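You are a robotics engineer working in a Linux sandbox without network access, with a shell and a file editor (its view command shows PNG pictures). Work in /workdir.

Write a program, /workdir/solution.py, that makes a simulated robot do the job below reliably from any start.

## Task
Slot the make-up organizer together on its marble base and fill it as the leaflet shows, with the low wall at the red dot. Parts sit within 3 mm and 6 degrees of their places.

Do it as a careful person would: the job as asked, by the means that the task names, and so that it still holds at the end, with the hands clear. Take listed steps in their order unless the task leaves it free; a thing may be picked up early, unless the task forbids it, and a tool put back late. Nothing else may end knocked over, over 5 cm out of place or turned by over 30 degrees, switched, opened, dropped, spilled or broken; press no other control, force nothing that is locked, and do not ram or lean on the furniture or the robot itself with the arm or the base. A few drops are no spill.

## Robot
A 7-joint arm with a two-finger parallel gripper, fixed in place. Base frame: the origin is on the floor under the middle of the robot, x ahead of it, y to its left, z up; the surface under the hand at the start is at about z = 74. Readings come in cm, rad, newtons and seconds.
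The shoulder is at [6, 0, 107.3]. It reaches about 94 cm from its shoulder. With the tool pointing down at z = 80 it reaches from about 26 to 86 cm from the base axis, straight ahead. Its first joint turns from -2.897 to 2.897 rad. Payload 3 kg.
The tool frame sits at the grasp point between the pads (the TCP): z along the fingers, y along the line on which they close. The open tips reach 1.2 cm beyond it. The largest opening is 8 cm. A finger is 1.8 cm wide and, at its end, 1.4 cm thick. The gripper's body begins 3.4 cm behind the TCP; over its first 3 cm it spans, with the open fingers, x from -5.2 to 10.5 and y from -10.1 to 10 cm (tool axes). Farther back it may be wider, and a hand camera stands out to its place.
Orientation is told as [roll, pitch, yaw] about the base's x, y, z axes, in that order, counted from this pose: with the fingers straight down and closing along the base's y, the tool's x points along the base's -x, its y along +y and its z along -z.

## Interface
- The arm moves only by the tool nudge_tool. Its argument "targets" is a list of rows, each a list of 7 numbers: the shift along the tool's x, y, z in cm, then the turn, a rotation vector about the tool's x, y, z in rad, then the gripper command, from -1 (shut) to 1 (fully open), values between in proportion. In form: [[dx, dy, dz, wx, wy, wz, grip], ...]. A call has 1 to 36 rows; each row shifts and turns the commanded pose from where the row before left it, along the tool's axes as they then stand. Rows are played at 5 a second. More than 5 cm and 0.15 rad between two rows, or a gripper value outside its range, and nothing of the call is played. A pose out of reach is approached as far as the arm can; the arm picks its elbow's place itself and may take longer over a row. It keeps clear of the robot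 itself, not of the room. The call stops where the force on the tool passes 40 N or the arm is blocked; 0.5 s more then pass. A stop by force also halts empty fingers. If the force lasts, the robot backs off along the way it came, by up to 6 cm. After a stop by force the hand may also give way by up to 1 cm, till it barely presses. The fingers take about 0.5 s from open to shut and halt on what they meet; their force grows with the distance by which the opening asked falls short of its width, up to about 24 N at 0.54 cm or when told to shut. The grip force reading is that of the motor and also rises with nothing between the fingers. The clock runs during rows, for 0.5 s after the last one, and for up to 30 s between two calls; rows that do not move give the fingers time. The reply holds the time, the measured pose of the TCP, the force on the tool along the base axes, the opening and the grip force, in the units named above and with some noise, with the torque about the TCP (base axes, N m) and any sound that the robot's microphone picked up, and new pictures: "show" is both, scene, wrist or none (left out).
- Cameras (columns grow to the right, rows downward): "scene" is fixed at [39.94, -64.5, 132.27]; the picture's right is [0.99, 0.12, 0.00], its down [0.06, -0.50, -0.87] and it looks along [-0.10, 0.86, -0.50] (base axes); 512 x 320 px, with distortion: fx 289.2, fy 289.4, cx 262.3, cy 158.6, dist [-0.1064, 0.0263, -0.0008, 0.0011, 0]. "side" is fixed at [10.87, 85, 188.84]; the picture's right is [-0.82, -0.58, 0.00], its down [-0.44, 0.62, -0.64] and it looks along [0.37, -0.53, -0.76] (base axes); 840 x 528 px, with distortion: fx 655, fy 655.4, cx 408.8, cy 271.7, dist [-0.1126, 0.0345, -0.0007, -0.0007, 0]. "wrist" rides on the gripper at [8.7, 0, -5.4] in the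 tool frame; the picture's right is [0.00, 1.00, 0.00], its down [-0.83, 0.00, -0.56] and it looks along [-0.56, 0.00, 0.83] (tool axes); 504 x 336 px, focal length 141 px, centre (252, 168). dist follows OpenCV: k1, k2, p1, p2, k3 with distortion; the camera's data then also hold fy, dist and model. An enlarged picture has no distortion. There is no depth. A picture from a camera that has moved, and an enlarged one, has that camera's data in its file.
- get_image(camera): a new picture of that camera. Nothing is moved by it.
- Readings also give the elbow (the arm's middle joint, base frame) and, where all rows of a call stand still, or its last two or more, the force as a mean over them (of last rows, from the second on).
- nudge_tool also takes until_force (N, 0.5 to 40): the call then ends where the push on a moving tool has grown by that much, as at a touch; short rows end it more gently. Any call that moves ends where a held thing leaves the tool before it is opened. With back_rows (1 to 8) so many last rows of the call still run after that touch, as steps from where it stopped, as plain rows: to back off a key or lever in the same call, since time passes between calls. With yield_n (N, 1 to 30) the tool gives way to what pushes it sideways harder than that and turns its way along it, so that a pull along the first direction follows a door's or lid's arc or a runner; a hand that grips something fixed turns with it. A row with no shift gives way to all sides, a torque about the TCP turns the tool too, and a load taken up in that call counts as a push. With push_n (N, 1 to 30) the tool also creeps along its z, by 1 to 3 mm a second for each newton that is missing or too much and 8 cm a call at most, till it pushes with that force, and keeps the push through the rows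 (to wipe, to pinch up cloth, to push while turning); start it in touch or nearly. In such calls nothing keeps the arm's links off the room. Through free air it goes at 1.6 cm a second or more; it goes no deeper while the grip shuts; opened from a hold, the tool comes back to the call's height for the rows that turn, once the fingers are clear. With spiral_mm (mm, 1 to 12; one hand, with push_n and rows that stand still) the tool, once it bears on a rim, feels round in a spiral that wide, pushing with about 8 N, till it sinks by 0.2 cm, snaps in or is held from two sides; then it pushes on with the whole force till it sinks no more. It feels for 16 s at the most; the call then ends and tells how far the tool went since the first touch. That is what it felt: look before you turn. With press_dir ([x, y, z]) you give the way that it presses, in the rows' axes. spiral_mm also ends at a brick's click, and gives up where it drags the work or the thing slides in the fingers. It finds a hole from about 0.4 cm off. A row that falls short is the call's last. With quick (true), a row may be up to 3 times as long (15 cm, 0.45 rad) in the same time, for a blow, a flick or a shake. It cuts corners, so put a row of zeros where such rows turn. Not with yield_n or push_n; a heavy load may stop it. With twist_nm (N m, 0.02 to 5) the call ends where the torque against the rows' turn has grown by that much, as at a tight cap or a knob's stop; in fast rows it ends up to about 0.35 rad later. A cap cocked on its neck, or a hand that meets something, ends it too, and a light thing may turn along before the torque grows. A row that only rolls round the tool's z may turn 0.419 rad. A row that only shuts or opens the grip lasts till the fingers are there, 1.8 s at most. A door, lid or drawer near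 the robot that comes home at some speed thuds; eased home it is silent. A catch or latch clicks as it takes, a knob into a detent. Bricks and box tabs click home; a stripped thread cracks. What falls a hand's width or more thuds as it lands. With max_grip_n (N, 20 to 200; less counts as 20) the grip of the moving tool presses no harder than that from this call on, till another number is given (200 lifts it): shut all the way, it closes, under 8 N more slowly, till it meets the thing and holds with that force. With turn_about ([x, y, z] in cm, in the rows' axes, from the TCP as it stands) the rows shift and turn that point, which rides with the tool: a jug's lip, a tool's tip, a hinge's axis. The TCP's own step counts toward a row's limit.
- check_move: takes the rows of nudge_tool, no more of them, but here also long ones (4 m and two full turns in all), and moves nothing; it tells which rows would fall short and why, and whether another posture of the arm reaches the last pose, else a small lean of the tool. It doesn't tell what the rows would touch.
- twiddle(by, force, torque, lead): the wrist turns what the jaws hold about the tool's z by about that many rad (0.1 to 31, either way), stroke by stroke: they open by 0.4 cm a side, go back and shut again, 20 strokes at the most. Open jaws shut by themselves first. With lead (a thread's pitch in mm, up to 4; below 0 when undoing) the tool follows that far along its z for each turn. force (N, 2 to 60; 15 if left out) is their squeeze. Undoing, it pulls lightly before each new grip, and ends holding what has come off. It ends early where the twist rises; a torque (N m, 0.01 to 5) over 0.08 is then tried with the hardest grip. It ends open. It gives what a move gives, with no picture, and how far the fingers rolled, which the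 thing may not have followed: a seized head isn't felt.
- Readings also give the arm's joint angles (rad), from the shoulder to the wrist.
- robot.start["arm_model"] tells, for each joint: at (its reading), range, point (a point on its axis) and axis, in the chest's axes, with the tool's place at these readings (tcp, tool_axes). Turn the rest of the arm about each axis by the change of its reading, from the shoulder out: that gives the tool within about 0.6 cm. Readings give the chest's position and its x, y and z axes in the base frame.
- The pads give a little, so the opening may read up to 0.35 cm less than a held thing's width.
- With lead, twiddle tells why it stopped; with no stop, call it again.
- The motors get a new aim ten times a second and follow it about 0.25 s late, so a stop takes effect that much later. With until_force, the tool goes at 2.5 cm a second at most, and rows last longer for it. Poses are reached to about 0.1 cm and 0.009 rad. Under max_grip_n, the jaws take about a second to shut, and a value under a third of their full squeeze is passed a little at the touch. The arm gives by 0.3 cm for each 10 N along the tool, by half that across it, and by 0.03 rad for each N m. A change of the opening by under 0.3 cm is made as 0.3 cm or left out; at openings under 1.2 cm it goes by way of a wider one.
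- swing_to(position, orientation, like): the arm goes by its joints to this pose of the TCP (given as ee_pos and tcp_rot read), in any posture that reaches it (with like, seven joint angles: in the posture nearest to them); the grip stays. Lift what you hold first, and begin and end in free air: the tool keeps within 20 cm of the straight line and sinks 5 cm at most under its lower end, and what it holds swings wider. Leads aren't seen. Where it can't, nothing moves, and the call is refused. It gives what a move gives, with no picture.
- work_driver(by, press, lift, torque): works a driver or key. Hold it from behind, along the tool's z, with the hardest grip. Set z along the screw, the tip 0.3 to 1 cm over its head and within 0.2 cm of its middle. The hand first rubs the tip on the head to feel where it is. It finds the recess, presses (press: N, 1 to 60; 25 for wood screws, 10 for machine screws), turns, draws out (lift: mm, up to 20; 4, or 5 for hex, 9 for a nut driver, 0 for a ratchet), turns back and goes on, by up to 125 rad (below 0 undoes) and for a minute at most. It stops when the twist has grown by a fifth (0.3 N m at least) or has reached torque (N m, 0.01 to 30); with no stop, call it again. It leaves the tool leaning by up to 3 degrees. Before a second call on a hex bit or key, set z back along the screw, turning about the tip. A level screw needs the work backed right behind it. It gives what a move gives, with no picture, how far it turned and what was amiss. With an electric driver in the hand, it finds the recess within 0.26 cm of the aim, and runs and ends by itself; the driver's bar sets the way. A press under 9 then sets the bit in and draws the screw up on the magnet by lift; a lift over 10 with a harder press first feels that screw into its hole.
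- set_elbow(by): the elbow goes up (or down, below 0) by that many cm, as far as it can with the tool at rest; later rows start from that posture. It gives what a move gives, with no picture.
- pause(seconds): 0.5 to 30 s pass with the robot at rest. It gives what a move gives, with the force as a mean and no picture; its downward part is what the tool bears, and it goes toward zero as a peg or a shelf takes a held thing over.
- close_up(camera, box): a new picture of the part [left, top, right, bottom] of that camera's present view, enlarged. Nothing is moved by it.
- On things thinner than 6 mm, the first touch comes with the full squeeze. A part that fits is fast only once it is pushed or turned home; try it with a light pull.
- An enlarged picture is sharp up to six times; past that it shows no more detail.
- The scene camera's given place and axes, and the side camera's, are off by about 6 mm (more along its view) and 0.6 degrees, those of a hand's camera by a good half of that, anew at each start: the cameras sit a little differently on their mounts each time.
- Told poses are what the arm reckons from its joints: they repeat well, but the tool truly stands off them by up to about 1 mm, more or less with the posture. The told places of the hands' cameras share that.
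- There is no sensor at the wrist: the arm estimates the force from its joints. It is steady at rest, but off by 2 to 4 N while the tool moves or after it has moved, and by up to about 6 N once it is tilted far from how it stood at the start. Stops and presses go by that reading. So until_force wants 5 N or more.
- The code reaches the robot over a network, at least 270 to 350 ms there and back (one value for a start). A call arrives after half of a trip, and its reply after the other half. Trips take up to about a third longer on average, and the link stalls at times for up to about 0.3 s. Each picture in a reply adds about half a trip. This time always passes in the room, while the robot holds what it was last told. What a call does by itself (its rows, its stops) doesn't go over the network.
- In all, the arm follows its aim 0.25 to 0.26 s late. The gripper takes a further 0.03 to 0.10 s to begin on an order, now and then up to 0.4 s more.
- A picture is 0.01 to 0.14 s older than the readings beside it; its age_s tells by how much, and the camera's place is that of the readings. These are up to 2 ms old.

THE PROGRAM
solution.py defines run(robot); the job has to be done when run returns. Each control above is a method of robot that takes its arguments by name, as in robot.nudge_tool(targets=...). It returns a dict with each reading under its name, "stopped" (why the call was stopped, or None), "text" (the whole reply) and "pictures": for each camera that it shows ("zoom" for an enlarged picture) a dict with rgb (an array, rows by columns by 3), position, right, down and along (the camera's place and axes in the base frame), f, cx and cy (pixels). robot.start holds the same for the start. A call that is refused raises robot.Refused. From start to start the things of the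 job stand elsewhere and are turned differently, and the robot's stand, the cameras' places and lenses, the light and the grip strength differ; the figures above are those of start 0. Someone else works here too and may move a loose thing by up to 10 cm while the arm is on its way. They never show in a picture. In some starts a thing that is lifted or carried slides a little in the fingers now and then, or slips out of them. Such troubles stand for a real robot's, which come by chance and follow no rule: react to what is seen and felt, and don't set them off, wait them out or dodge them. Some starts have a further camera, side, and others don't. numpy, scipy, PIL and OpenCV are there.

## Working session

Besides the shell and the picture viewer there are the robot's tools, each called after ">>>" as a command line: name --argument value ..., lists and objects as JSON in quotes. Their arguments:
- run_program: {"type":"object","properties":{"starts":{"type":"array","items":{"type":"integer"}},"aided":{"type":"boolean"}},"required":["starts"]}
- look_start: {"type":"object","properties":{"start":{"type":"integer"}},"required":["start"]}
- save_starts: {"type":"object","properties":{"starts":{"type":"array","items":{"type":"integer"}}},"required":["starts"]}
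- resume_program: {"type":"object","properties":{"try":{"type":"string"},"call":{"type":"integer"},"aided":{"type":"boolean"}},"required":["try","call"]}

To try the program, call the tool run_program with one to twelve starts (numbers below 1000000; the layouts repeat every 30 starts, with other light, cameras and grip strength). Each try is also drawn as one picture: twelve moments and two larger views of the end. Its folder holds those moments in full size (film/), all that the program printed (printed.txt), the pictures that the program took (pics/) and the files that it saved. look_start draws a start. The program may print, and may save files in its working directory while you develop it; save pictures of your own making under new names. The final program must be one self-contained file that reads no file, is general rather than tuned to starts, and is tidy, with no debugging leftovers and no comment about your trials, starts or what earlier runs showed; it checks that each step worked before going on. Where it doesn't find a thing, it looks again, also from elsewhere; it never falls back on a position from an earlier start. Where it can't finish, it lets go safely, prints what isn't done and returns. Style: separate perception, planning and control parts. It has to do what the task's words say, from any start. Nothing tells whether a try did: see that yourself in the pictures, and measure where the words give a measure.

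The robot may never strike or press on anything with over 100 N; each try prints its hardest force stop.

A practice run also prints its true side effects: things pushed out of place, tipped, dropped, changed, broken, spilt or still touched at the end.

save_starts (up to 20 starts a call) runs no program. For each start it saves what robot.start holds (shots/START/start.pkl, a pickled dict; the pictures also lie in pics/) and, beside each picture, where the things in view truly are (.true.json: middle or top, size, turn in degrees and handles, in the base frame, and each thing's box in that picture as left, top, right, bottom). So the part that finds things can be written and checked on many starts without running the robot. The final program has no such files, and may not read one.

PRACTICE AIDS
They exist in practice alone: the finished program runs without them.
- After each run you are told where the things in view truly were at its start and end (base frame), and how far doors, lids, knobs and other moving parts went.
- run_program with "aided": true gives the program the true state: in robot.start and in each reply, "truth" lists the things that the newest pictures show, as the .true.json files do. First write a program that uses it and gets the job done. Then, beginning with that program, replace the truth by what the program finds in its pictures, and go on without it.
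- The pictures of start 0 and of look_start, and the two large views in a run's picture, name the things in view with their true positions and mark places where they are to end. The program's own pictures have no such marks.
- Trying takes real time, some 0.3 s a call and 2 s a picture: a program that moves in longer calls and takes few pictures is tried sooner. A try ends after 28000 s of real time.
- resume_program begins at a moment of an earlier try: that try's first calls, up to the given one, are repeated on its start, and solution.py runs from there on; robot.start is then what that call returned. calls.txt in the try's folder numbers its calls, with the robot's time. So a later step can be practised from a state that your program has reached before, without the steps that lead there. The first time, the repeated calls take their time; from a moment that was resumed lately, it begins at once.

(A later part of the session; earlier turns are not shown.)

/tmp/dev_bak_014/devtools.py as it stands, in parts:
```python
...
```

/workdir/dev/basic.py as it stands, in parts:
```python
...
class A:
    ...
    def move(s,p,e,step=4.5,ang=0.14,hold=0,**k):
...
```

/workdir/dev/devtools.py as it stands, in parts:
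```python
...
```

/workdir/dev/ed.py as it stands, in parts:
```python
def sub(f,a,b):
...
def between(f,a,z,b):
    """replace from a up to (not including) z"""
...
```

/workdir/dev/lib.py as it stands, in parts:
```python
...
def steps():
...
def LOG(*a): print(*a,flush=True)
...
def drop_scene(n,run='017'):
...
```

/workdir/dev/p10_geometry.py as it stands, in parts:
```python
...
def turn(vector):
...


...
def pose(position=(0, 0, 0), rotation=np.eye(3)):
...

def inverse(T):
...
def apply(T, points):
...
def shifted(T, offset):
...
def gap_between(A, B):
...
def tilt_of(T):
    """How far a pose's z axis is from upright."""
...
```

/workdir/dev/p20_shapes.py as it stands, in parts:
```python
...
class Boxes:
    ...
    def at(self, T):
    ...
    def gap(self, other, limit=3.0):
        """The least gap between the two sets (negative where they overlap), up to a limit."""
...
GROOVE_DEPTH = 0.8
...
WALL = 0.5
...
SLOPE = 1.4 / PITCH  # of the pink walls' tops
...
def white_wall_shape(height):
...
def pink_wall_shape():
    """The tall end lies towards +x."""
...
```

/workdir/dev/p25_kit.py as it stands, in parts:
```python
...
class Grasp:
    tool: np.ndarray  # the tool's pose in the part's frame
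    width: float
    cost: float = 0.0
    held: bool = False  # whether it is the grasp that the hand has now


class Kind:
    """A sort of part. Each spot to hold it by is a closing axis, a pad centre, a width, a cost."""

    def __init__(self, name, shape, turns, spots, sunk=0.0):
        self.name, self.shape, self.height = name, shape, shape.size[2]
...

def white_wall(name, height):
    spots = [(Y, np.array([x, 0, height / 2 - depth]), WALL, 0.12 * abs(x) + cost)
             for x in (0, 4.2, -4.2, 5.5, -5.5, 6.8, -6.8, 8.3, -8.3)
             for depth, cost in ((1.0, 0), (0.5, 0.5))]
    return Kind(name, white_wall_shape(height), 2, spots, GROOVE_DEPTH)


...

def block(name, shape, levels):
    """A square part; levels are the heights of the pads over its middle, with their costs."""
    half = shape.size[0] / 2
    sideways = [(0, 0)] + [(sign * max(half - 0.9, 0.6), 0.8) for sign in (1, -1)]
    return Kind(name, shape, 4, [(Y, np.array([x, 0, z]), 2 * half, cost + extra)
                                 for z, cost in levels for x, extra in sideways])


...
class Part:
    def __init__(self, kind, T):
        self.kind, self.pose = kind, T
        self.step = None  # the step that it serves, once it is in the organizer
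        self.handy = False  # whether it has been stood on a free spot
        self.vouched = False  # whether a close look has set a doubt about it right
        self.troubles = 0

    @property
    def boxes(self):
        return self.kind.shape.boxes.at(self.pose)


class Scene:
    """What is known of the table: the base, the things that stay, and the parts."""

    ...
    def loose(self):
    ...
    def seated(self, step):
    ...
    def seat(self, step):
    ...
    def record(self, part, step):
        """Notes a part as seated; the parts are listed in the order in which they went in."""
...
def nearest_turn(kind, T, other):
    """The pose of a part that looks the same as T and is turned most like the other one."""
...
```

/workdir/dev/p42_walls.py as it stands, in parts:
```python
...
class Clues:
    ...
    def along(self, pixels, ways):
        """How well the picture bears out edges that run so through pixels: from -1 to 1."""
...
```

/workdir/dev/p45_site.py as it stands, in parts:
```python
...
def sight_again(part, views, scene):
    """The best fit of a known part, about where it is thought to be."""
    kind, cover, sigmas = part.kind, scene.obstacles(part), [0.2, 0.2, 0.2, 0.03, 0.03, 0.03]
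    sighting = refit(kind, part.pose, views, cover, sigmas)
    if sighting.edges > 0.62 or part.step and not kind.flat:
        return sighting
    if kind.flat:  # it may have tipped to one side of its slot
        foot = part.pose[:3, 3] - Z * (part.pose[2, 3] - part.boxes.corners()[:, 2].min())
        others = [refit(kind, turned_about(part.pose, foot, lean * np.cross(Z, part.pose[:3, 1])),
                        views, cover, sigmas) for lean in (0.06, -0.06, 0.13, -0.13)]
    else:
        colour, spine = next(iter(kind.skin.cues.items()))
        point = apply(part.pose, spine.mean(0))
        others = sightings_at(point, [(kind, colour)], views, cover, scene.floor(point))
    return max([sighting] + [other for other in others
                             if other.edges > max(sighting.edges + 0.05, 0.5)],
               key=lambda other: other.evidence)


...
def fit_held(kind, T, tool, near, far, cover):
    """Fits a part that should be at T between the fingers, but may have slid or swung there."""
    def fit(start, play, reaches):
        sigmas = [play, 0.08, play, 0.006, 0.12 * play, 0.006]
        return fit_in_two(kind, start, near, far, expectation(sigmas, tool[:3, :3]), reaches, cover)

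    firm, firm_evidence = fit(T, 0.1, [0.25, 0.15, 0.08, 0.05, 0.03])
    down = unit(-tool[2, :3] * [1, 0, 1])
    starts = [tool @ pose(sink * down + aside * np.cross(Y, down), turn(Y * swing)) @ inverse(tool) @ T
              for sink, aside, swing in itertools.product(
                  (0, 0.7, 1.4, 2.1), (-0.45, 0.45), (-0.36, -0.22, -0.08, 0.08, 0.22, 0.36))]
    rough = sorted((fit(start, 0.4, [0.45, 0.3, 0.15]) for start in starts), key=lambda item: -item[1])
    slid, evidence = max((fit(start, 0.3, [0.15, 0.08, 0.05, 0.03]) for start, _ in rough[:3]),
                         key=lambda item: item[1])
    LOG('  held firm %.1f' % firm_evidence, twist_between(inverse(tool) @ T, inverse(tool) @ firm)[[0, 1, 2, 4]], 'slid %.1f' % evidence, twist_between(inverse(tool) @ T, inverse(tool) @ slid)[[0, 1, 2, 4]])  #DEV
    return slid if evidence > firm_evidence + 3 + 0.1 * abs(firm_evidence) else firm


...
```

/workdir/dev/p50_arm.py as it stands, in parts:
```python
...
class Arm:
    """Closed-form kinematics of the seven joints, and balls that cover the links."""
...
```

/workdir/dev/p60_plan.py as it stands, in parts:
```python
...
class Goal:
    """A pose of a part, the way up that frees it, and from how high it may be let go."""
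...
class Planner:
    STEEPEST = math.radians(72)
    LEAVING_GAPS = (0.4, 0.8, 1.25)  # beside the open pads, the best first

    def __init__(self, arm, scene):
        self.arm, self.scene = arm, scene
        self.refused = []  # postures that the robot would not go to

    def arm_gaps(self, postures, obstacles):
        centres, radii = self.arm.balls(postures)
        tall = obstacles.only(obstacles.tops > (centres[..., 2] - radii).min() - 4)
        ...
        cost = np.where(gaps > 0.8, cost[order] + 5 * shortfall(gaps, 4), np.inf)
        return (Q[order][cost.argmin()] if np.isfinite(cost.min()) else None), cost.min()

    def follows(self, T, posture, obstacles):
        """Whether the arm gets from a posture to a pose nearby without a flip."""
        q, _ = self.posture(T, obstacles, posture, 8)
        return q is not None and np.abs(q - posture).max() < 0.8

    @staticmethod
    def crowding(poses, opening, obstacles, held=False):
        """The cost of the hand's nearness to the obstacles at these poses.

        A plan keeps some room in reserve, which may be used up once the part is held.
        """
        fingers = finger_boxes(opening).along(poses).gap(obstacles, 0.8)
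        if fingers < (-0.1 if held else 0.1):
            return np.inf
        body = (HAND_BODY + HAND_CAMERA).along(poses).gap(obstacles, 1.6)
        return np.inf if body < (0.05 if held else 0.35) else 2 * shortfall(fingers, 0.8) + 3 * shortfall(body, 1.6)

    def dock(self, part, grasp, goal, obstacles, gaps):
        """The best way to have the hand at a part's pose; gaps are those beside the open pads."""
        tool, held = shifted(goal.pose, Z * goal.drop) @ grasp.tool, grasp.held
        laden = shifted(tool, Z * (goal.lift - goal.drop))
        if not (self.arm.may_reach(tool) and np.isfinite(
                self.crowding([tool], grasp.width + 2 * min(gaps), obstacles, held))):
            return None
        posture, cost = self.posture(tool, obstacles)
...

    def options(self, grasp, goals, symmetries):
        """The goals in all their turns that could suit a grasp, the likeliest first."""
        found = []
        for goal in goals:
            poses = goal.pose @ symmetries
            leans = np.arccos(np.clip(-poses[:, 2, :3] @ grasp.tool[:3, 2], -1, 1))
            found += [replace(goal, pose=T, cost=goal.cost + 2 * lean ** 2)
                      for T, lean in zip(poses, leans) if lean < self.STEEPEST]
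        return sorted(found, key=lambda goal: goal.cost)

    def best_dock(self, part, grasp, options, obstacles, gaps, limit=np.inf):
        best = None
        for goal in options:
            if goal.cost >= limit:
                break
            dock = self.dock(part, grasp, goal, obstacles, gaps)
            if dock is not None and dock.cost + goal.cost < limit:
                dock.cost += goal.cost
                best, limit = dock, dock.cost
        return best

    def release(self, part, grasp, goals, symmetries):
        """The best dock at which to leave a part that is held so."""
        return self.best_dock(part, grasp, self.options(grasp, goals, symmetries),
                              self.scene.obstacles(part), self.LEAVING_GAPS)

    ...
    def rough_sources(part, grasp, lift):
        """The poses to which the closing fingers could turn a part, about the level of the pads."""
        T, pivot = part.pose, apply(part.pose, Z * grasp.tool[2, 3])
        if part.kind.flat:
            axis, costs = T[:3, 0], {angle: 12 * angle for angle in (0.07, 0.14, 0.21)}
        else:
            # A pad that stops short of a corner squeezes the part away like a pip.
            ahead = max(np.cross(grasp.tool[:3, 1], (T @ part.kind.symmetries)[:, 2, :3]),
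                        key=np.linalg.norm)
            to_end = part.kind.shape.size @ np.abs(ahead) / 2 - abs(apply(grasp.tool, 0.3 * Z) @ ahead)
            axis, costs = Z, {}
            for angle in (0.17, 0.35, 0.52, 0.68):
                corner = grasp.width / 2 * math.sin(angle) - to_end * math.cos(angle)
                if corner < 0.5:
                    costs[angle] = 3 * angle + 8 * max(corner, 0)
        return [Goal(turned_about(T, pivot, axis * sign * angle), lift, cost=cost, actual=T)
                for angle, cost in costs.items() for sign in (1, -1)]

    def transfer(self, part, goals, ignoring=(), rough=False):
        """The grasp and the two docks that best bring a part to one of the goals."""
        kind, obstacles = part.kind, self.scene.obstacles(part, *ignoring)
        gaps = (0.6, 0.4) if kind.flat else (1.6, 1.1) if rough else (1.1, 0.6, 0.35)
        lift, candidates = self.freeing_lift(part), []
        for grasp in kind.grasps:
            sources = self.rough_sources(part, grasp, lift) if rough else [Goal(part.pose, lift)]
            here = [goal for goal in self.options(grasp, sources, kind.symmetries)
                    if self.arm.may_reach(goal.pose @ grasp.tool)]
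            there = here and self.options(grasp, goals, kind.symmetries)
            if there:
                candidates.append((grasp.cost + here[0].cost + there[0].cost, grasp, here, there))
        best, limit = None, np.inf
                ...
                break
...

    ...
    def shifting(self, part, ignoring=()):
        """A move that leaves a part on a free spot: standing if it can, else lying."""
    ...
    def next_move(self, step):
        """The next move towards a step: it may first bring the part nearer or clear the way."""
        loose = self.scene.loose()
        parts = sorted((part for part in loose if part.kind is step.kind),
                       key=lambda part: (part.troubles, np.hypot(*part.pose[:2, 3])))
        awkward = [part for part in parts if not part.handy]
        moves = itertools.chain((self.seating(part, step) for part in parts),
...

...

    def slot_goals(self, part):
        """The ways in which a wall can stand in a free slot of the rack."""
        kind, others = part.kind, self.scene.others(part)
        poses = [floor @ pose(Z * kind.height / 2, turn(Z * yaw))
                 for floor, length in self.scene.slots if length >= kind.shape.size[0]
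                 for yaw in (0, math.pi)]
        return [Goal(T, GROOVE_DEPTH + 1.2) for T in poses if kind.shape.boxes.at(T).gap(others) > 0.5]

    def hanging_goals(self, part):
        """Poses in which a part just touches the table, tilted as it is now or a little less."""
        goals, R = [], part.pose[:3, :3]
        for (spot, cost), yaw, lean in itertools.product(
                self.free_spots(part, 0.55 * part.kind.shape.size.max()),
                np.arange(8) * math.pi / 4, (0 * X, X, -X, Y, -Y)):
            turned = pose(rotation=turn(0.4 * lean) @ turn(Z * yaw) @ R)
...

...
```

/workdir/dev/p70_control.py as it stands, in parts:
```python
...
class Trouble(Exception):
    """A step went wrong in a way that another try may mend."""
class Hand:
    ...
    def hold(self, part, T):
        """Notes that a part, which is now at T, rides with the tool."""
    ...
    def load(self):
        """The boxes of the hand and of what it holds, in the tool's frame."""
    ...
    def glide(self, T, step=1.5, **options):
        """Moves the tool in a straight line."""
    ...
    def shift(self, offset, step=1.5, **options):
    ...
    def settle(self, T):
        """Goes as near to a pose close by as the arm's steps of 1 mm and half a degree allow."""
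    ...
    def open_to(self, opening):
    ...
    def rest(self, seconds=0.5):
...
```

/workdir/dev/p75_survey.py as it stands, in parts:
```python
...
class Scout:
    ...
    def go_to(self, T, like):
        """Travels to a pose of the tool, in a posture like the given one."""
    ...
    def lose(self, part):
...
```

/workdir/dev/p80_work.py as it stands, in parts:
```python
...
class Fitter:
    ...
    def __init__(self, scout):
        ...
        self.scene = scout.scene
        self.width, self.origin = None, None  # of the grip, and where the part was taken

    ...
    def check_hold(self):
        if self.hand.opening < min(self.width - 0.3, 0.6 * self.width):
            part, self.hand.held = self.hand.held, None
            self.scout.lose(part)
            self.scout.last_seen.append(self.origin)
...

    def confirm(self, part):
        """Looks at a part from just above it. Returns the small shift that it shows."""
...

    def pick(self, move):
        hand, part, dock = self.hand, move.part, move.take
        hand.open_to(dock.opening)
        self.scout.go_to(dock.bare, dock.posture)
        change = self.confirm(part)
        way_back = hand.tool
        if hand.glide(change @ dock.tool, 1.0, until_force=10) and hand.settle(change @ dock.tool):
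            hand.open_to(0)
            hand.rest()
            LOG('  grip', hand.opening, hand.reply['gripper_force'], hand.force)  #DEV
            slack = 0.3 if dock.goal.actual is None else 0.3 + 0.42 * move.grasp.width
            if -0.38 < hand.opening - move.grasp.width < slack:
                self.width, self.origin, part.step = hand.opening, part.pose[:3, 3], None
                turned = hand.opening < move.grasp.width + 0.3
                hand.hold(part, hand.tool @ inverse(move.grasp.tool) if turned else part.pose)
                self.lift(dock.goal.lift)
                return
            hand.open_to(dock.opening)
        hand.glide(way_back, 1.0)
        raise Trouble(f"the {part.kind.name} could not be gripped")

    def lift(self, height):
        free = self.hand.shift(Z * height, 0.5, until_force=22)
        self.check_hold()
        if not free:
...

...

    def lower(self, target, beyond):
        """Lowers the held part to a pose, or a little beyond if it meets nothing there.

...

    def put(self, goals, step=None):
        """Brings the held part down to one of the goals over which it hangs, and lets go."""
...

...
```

```bash
cd /workdir/dev; export OMP_NUM_THREADS=1 OPENBLAS_NUM_THREADS=1; python3 t34.py 0 6 > /dev/null; python3 - <<'E'
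from ed import *
sub('p25_kit.py','''    held: bool = False  # whether it is the grasp that the hand has now
''','''    held: bool = False  # whether it is the grasp that the hand has now

    @property
    def edgewise(self):
        """Whether the fingertips pinch a wall by its top and bottom edges."""
        return abs(self.tool[2, 1]) > 0.7
''')
between('p25_kit.py','def white_wall(','def block(','''def edge_grasps(spans):
    """Ways to pinch a wall that lies on its face, across spans from its bottom to its top."""
    grasps = []
    for (x, bottom, top), face, axis, lean in itertools.product(
            spans, (Y, -Y), (Z, -Z), (0, 0.25, -0.25, 0.5, -0.5)):
        ahead = turn(Z * lean) @ -face
        over = 0.15 + 1.2 * math.cos(lean) + 0.9 * math.sin(abs(lean))
        tool = pose([x, 0, (bottom + top) / 2] + face * over,
                    np.c_[np.cross(axis, ahead), axis, ahead])
        grasps.append(Grasp(tool, top - bottom, 4 + 0.1 * abs(x) + 8 * abs(lean)))
    return grasps


def white_wall(name, height):
    spots = [(Y, np.array([x, 0, z]), WALL, 0.12 * abs(x) + cost)
             for x in (0, 4.2, -4.2, 5.5, -5.5, 6.8, -6.8, 8.3, -8.3)
             for z, cost in ((height / 2 - 1, 0), (height / 2 - 0.5, 0.5), (0.8 - height / 2, 2))]
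    kind = Kind(name, white_wall_shape(height), 2, spots, GROOVE_DEPTH)
    kind.grasps += edge_grasps([(x, -height / 2, height / 2) for x in (0, 4.3, -4.3, 6.7, -6.7)])
    return kind


def pink_wall():
    spots = [(axis, np.array([x, 0, z]), WALL, 0.15 * abs(x - 1) + cost)
             for axis in (Y, -Y) for x in (-2.75, 2.2, 2.75)
             for z, cost in ((0.2 + x * SLOPE, 0), (-2.3, 2))]
    kind = Kind("pink wall", pink_wall_shape(), 1, spots, GROOVE_DEPTH)
    kind.grasps += edge_grasps([(x, -3.1, 1.3 + (x + 0.9) * SLOPE) for x in (-3.9, -1.6, 1.6, 3.9)])
    return kind


''')
# planner
sub('p60_plan.py','''    STEEPEST = math.radians(72)
''','')
between('p60_plan.py','''    def options(self, grasp''','''    def best_dock''','''    @staticmethod
    def options(part, grasp, goals, symmetries):
        """The goals in all their turns that could suit a grasp, the likeliest first."""
        if not goals:
            return []
        poses = np.array([goal.pose for goal in goals])[:, None] @ symmetries
        leans = np.arccos(np.clip(-poses[..., 2, :3] @ grasp.tool[:3, 2], -1, 1))
        steepest = math.radians(100 if part.kind.flat else 72)
        return sorted((replace(goals[i], pose=poses[i, k], cost=goals[i].cost + 2 * leans[i, k] ** 2)
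                       for i, k in zip(*np.nonzero(leans < steepest))), key=lambda goal: goal.cost)

''')
sub('p60_plan.py','self.options(grasp, goals, symmetries),','self.options(part, grasp, goals, symmetries),')
sub('p60_plan.py','self.options(grasp, sources, kind.symmetries)','self.options(part, grasp, sources, kind.symmetries)')
sub('p60_plan.py','self.options(grasp, goals, kind.symmetries)','self.options(part, grasp, goals, kind.symmetries)')
sub('p60_plan.py','''        if part.kind.flat:
            axis, costs = T[:3, 0], {angle: 12 * angle for angle in (0.07, 0.14, 0.21)}
''','''        if grasp.edgewise:
            axis, costs = T[:3, 1], {angle: 8 * angle for angle in (0.15, 0.3)}
            pivot = apply(T, grasp.tool[:3, 3])
        elif part.kind.flat:
            axis, costs = T[:3, 0], {angle: 12 * angle for angle in (0.07, 0.14, 0.21, 0.33, 0.45)}
''')
sub('p60_plan.py','''        gaps = (0.6, 0.4) if kind.flat else (1.6, 1.1) if rough else (1.1, 0.6, 0.35)
''','''        if kind.flat:
            gaps = (0.6, 0.4, 0.9, 1.2) if rough else (0.6, 0.4)
        else:
            gaps = (1.6, 1.1) if rough else (1.1, 0.6, 0.35)
''')
between('p60_plan.py','''    def slot_goals''','''    def hanging_goals''','''    def slot_goals(self, part):
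        """The ways in which a wall can stand in a free slot of the rack: upright or on its end."""
        shape, others, goals = part.kind.shape, self.scene.others(part), []
        length, _, height = shape.size
        for (floor, room), yaw in itertools.product(self.scene.slots, (0, math.pi)):
            stances = [(pose([x * (room - height - 2), 0, length / 2], turn(Y * math.pi / 2)), 4)
                       for x in (0, 0.5, -0.5)]
            for stance, cost in stances + [(pose(Z * height / 2), 0)] * bool(room >= length):
                T = floor @ pose(rotation=turn(Z * yaw)) @ stance
                if shape.boxes.at(T).gap(others) > 0.5:
                    goals.append(Goal(T, GROOVE_DEPTH + 1.2, cost=cost))
        return goals

''')
sub('p60_plan.py','''        loose = self.scene.loose()
        parts = sorted((part for part in loose if part.kind is step.kind),
                       key=lambda part: (part.troubles, np.hypot(*part.pose[:2, 3])))
''','''        loose, seat = self.scene.loose(), self.scene.seat(step)
        way_in = step.kind.shape.boxes.along([shifted(seat, Z * lift) for lift in (0, 2, 4, 6)])
        astray = sorted((part for part in loose if part.boxes.gap(way_in) < 0.05),
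                        key=lambda part: part.kind is step.kind)
        if astray and (len(astray) > 1 or astray[0].kind is not step.kind):
            return self.shifting(astray[0])
        parts = astray or sorted((part for part in loose if part.kind is step.kind),
                                 key=lambda part: (part.troubles, np.hypot(*part.pose[:2, 3])))
''')
# control
between('p80_work.py','''    @property
    def grasp(self):''','''            part, self.hand.held = self.hand.held, None
            self.scout.lose(part)''','''    @property
    def grasp(self):
        return Grasp(inverse(self.hand.in_hand), self.hand.opening, held=True)

    def check_hold(self):
        if self.hand.held and self.hand.opening < min(self.width - 0.34, 0.6 * self.width):
''')
between('p80_work.py','''    def pick(self, move):''','''    def lift(self''','''    def pick(self, move):
        hand, part, grasp, dock = self.hand, move.part, move.grasp, move.take
        hand.open_to(dock.opening)
        self.scout.go_to(dock.bare, dock.posture)
        aim, way_back = self.confirm(part) @ dock.tool, hand.tool
        if hand.glide(aim, 1.0, until_force=10) and hand.settle(aim):
            deeper = -self.feel(aim[:3, 2], 0, 0.7) if grasp.edgewise else 0
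            hand.open_to(0)
            hand.rest()
            LOG('  grip', hand.opening, hand.reply['gripper_force'], hand.force, deeper)  #DEV
            aligned = hand.tool @ pose(-Z * deeper) @ inverse(grasp.tool)
            askew = gap_between(aligned, nearest_turn(part.kind, part.pose, aligned))[1]
            widest = grasp.width / math.cos(askew) + 1.8 * math.tan(askew) + 0.3
            if grasp.width - 0.38 < hand.opening < widest:
                self.width, self.origin, part.step = grasp.width, part.pose[:3, 3], None
                turned = part.kind.flat or hand.opening < grasp.width + 0.3
                hand.hold(part, aligned if turned else part.pose)
                self.lift(dock.goal.lift)
                return
            hand.open_to(dock.opening)
        hand.glide(way_back, 1.0)
        raise Trouble(f"the {part.kind.name} could not be gripped")

''')
between('p80_work.py','''    def lower(self, target, beyond):''','''    def put(self''','''    def feel(self, way, distance, beyond):
        """Goes a distance along a way, and a little beyond if nothing is met there.

        Returns how far short of that distance the hand came to rest.
        """
        hand = self.hand
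        hand.rest()
        bias, end = hand.force, hand.tool[:3, 3] + distance * way
        stops = [distance - 0.8] * int(distance > 2) + [0.35, 0.1]
        for stop in stops + (list(np.arange(-0.1, -beyond - 0.11, -0.2)) if beyond else [0]):
            short = (end - hand.tool[:3, 3]) @ way
            if short < stop + 0.05:
                continue
            free = hand.shift(way * (short - stop), 0.25, until_force=8)
            hand.rest()
            self.check_hold()
            push, short = (bias - hand.force) @ way, (end - hand.tool[:3, 3]) @ way
            LOG('    down', hand.tool[:3, 3] - end, hand.force - bias)  #DEV
            if push > 4:
                hand.shift(-way * round(push / 40, 1))
                break
            if not free:
                return max(short - 0.4, stop)
        return short

    def lower(self, target, beyond):
        """Lowers the held part to a pose. Returns how far above it the part came to rest."""
        return self.feel(-Z, (self.hand.held.pose - target)[2, 3], beyond)

''')
sub('p45_site.py','''        sigmas = [play, 0.08, play, 0.006, 0.12 * play, 0.006]
''','''        sigmas = [play, 0.08, play, wobble, 0.12 * play, wobble]
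''')
sub('p45_site.py','''    firm, firm_evidence =''','''    wobble = 0.05 if Grasp(inverse(T) @ tool, 0).edgewise else 0.006
    firm, firm_evidence =''')
sub('p80_work.py','''        self.width, self.origin = None, None  # of the grip, and where the part was taken''','''        self.width, self.origin = None, None  # of the held part, and where it was taken''')
E
cat > t38.py <<'E'
from lib import *
import lib
F=pickle.load(open('fallen.pkl','rb'))
for n in map(int,sys.argv[1:]):
    sc,kind,D=drop_scene(n); T,Ps=F[n]
    for p,P in zip(sc.parts,Ps): p.pose=P
    p=Part(kind,T); sc.parts.append(p); pl=Planner(Arm(pickle.load(open(f'../shots/{n}/start.pkl','rb'))),sc)
    for q in sc.loose():
        if q.kind is kind and q is not p: q.troubles=5
    step=next(s for s in steps() if not sc.seated(s))
    print(n,kind.name,T[:3,3],'tilt %.0f'%math.degrees(tilt_of(T)))
    for k in range(6):
        t0=time.time(); m=pl.next_move(step)
        if not m: print('    FAIL %.0fs'%(time.time()-t0)); break
        print('   ','*' if m.part is p else ' ',m.part.kind.name,'seat' if m.step else 'aside','edge' if m.grasp.edgewise else '','rough %.2f'%gap_between(m.part.pose,nearest_turn(m.part.kind,m.take.goal.pose,m.part.pose))[1] if m.take.goal.actual is not None else '','pad',m.grasp.tool[:3,3],'to',m.leave.goal.pose[:3,3],'%.0f'%math.degrees(tilt_of(m.leave.goal.pose)),'tilts %.0f %.0f'%tuple(180-math.degrees(tilt_of(d.tool)) for d in (m.take,m.leave)),'cost %.1f %.1f %.1f'%(m.grasp.cost,m.take.cost,m.leave.cost),'%.0fs'%(time.time()-t0),flush=True)
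        m.part.pose=m.leave.goal.pose; m.part.handy=tilt_of(m.part.pose)<.1
        if m.step:
            if m.part is p: break
            sc.record(m.part,step); step=next(s for s in steps() if not sc.seated(s))
E
python3 t38.py 0 1 2 3 6 17 > o1.txt & python3 t38.py 5 10 8 19 4 14 > o2.txt; wait; cat o1.txt o2.txt
```

```text
0 tall wall [70.6  23.62 79.8 ] tilt 0
    * tall wall seat   pad [0.  0.  2.6] to [69.06 21.05 78.98] 0 tilts 0 0 cost 0.0 0.0 0.0 0s
1 pink wall [64.59 27.27 78.18] tilt 0
    * pink wall seat   pad [2.2  0.   1.06] to [63.56  9.41 79.55] 0 tilts 0 0 cost 0.2 0.2 0.0 0s
2 pink wall [58.57 37.85 79.1 ] tilt 0
    * pink wall seat   pad [-2.79  0.   -0.2 ] to [68.58  7.75 79.51] 0 tilts 7 8 cost 0.6 1.9 0.0 1s
3 pink wall [59.95 39.55 79.12] tilt 0
    * pink wall seat   pad [2.2  0.   1.06] to [68.73 12.79 79.6 ] 0 tilts 0 0 cost 0.2 0.0 0.0 0s
6 low wall [72.29 25.21 78.17] tilt 2
    * low wall seat   pad [-4.2  0.   1.7] to [63.22  5.96 77.55] 0 tilts 2 0 cost 1.0 0.0 1.1 4s
17 pink wall [56.67 36.81 79.29] tilt 2
    * pink wall seat   pad [2.2  0.   1.06] to [63.56 12.76 79.57] 0 tilts 2 0 cost 0.2 0.0 0.0 0s
5 tall wall [75.52 43.69 78.08] tilt 55
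    * tall wall seat  rough 0.33 pad [-8.3  0.   2.6] to [69.15 20.88 78.98] 0 tilts 36 0 cost 1.0 7.0 0.0 7s
10 pink wall [61.78 14.39 80.83] tilt 29
    * pink wall seat   pad [2.28 0.   1.05] to [68.63  8.75 79.63] 0 tilts 14 15 cost 0.2 0.1 0.4 0s
8 pink wall [61.8  20.65 76.53] tilt 88
    * pink wall aside edge  pad [-1.6   1.35 -0.99] to [52.06 34.92 81.99] 90 tilts 3 90 cost 4.2 0.1 9.6 4s
    * pink wall seat   pad [2.6  0.   1.16] to [63.58 14.36 79.61] 0 tilts 60 30 cost 0.3 2.3 0.7 0s
19 medium wall [74.24 23.19 76.47] tilt 101
    * medium wall aside edge  pad [6.7  1.35 0.  ] to [73.03 43.1  84.82] 90 tilts 12 90 cost 4.7 3.1 9.7 8s
    * medium wall seat   pad [8.51 0.   1.81] to [63.63 11.01 78.37] 0 tilts 45 45 cost 1.0 1.4 1.7 1s
4 tall wall [77.41 15.05 75.72] tilt 89
    FAIL 21s
14 tall wall [82.46 15.68 75.73] tilt 89
    FAIL 24s
```

```bash
cd /workdir; ls; ls dev; wc -l dev/p*.py; cat dev/x_drop.py; cat dev/build.py
```

```text
dev
pics
runs
shots
solution.py
start0
basic.py
build.py
cal.pkl
cal0.py
cal3.py
col0.py
col1.py
collect.py
colours.pkl
devtools.py
ed.py
edge0.py
fallen.pkl
grip0.py
lib.py
lint.py
mont.py
mount0.pkl
mount3.pkl
mv.py
o1.txt
o2.txt
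p00_head.py
p10_geometry.py
p20_shapes.py
p25_kit.py
p30_vision.py
p35_scene.py
p40_find.py
p42_walls.py
p45_site.py
p50_arm.py
p60_plan.py
p70_control.py
p75_survey.py
p80_work.py
rect.py
st.py
t1.py
t10.py
t11.py
t12.py
t13.py
t14.py
t15.py
t16.py
t17.py
t18.py
t19.py
t2.py
t20.py
t21.py
t22.py
t23.py
t24.py
t25.py
t26.py
t27.py
t28.py
t29.py
t3.py
t30.py
t31.py
t32.py
t33.py
t34.py
t35.py
t36.py
t37.py
t38.py
t4.py
t5.py
t6.py
t7.py
t8.py
t9.py
t_arm.py
tri.py
x_drop.py
x_step.py
x_walls.py
    10 dev/p00_head.py
    75 dev/p10_geometry.py
   367 dev/p20_shapes.py
   242 dev/p25_kit.py
   191 dev/p30_vision.py
    58 dev/p35_scene.py
   242 dev/p40_find.py
   119 dev/p42_walls.py
   162 dev/p45_site.py
   100 dev/p50_arm.py
   395 dev/p60_plan.py
   115 dev/p70_control.py
   216 dev/p75_survey.py
   317 dev/p80_work.py
  2609 total
# practice only: lets go of one wall on the way
class Enough(Exception): pass
_carry=Fitter.carry; _state={}
def carry(self,dock):
    hand=self.hand
    if not _state:
        seed=int(hand.robot.start['pictures']['scene']['rgb'].sum()); _state['rng']=rng=np.random.default_rng(seed)
        _state['n']=0; _state['k']=int(rng.choice([0,0,1,1,2,2,3,3,4,5,6]))
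    if hand.held.kind.flat:
        _state['n']+=1
        if _state['n']-1==_state['k']:
            ob=self.scene.obstacles(hand.held); q,_=self.planner.posture(dock.laden,ob,dock.posture,8)
            way=[hand.joints]+self.planner.route(hand.joints,q,hand.load,ob)
            P=np.array([hand.arm.tool(w)[:3,3] for w in way]); s=np.r_[0,np.cumsum(np.linalg.norm(np.diff(P,axis=0),axis=1))]
            at=_state['rng'].uniform(.1,.8)*s[-1]
            for w,sw in zip(way[1:],s[1:]):
                if sw<at: hand.swing(w)
            hand.swing(np.array([np.interp(at,s,c) for c in np.array(way).T]))
            LOG('DROP',hand.held.kind.name,hand.held.pose[:3,3],'%.0f of %.0f'%(at,s[-1]))
            hand.open_to(1.6); hand.rest(1.0); part,hand.held=hand.held,None; self.scout.lose(part); self.scout.last_seen.append(self.origin)
            if COLLECT:
                sc=self.scene; hand.shift(5*Z); hand.open_to(4)
                place=np.r_[part.pose[:2,3],sc.table+3]
                views=self.scout.look_around(place,13)+self.scout.look_around(place,21)
                SHOW('drop',views,[])
                views.append(hand.room_picture(place+box_corners([-20,-20,-3],[20,20,6])))
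                DUMP('drop',views=views,kind=part.kind.name,place=place,base=sc.base,table=sc.table,fixtures={k:vars(v) for k,v in sc.fixtures.items()},slots=sc.slots,
                     parts=[(p.kind.name,p.pose,self.scout.steps.index(p.step) if p.step else None) for p in sc.parts],truth=hand.robot.get_image(camera='wrist').get('truth'))
                raise Enough
            raise Trouble('induced drop')
    _carry(self,dock)
Fitter.carry=carry
COLLECT=True
_run=run
def run(robot):
    try: _run(robot)
    except Enough: pass
import sys,glob,re
# usage: build.py final | build.py dev [extra files]
parts=[open(f).read().rstrip('\n') for f in sorted(glob.glob('/workdir/dev/p[0-9][0-9]_*.py'))]
if sys.argv[1]=='final':
    src='\n\n\n'.join(parts)+'\n'
    src=''.join(l for l in src.splitlines(True) if not l.rstrip().endswith('#DEV'))
else:
    src='\n\n\n'.join(parts+[open('/workdir/dev/devtools.py').read()]+[open(f).read() for f in sys.argv[2:]])+'\n'
compile(src,'solution.py','exec'); open('/workdir/solution.py','w').write(src); print(len(src.splitlines()),'lines')
```

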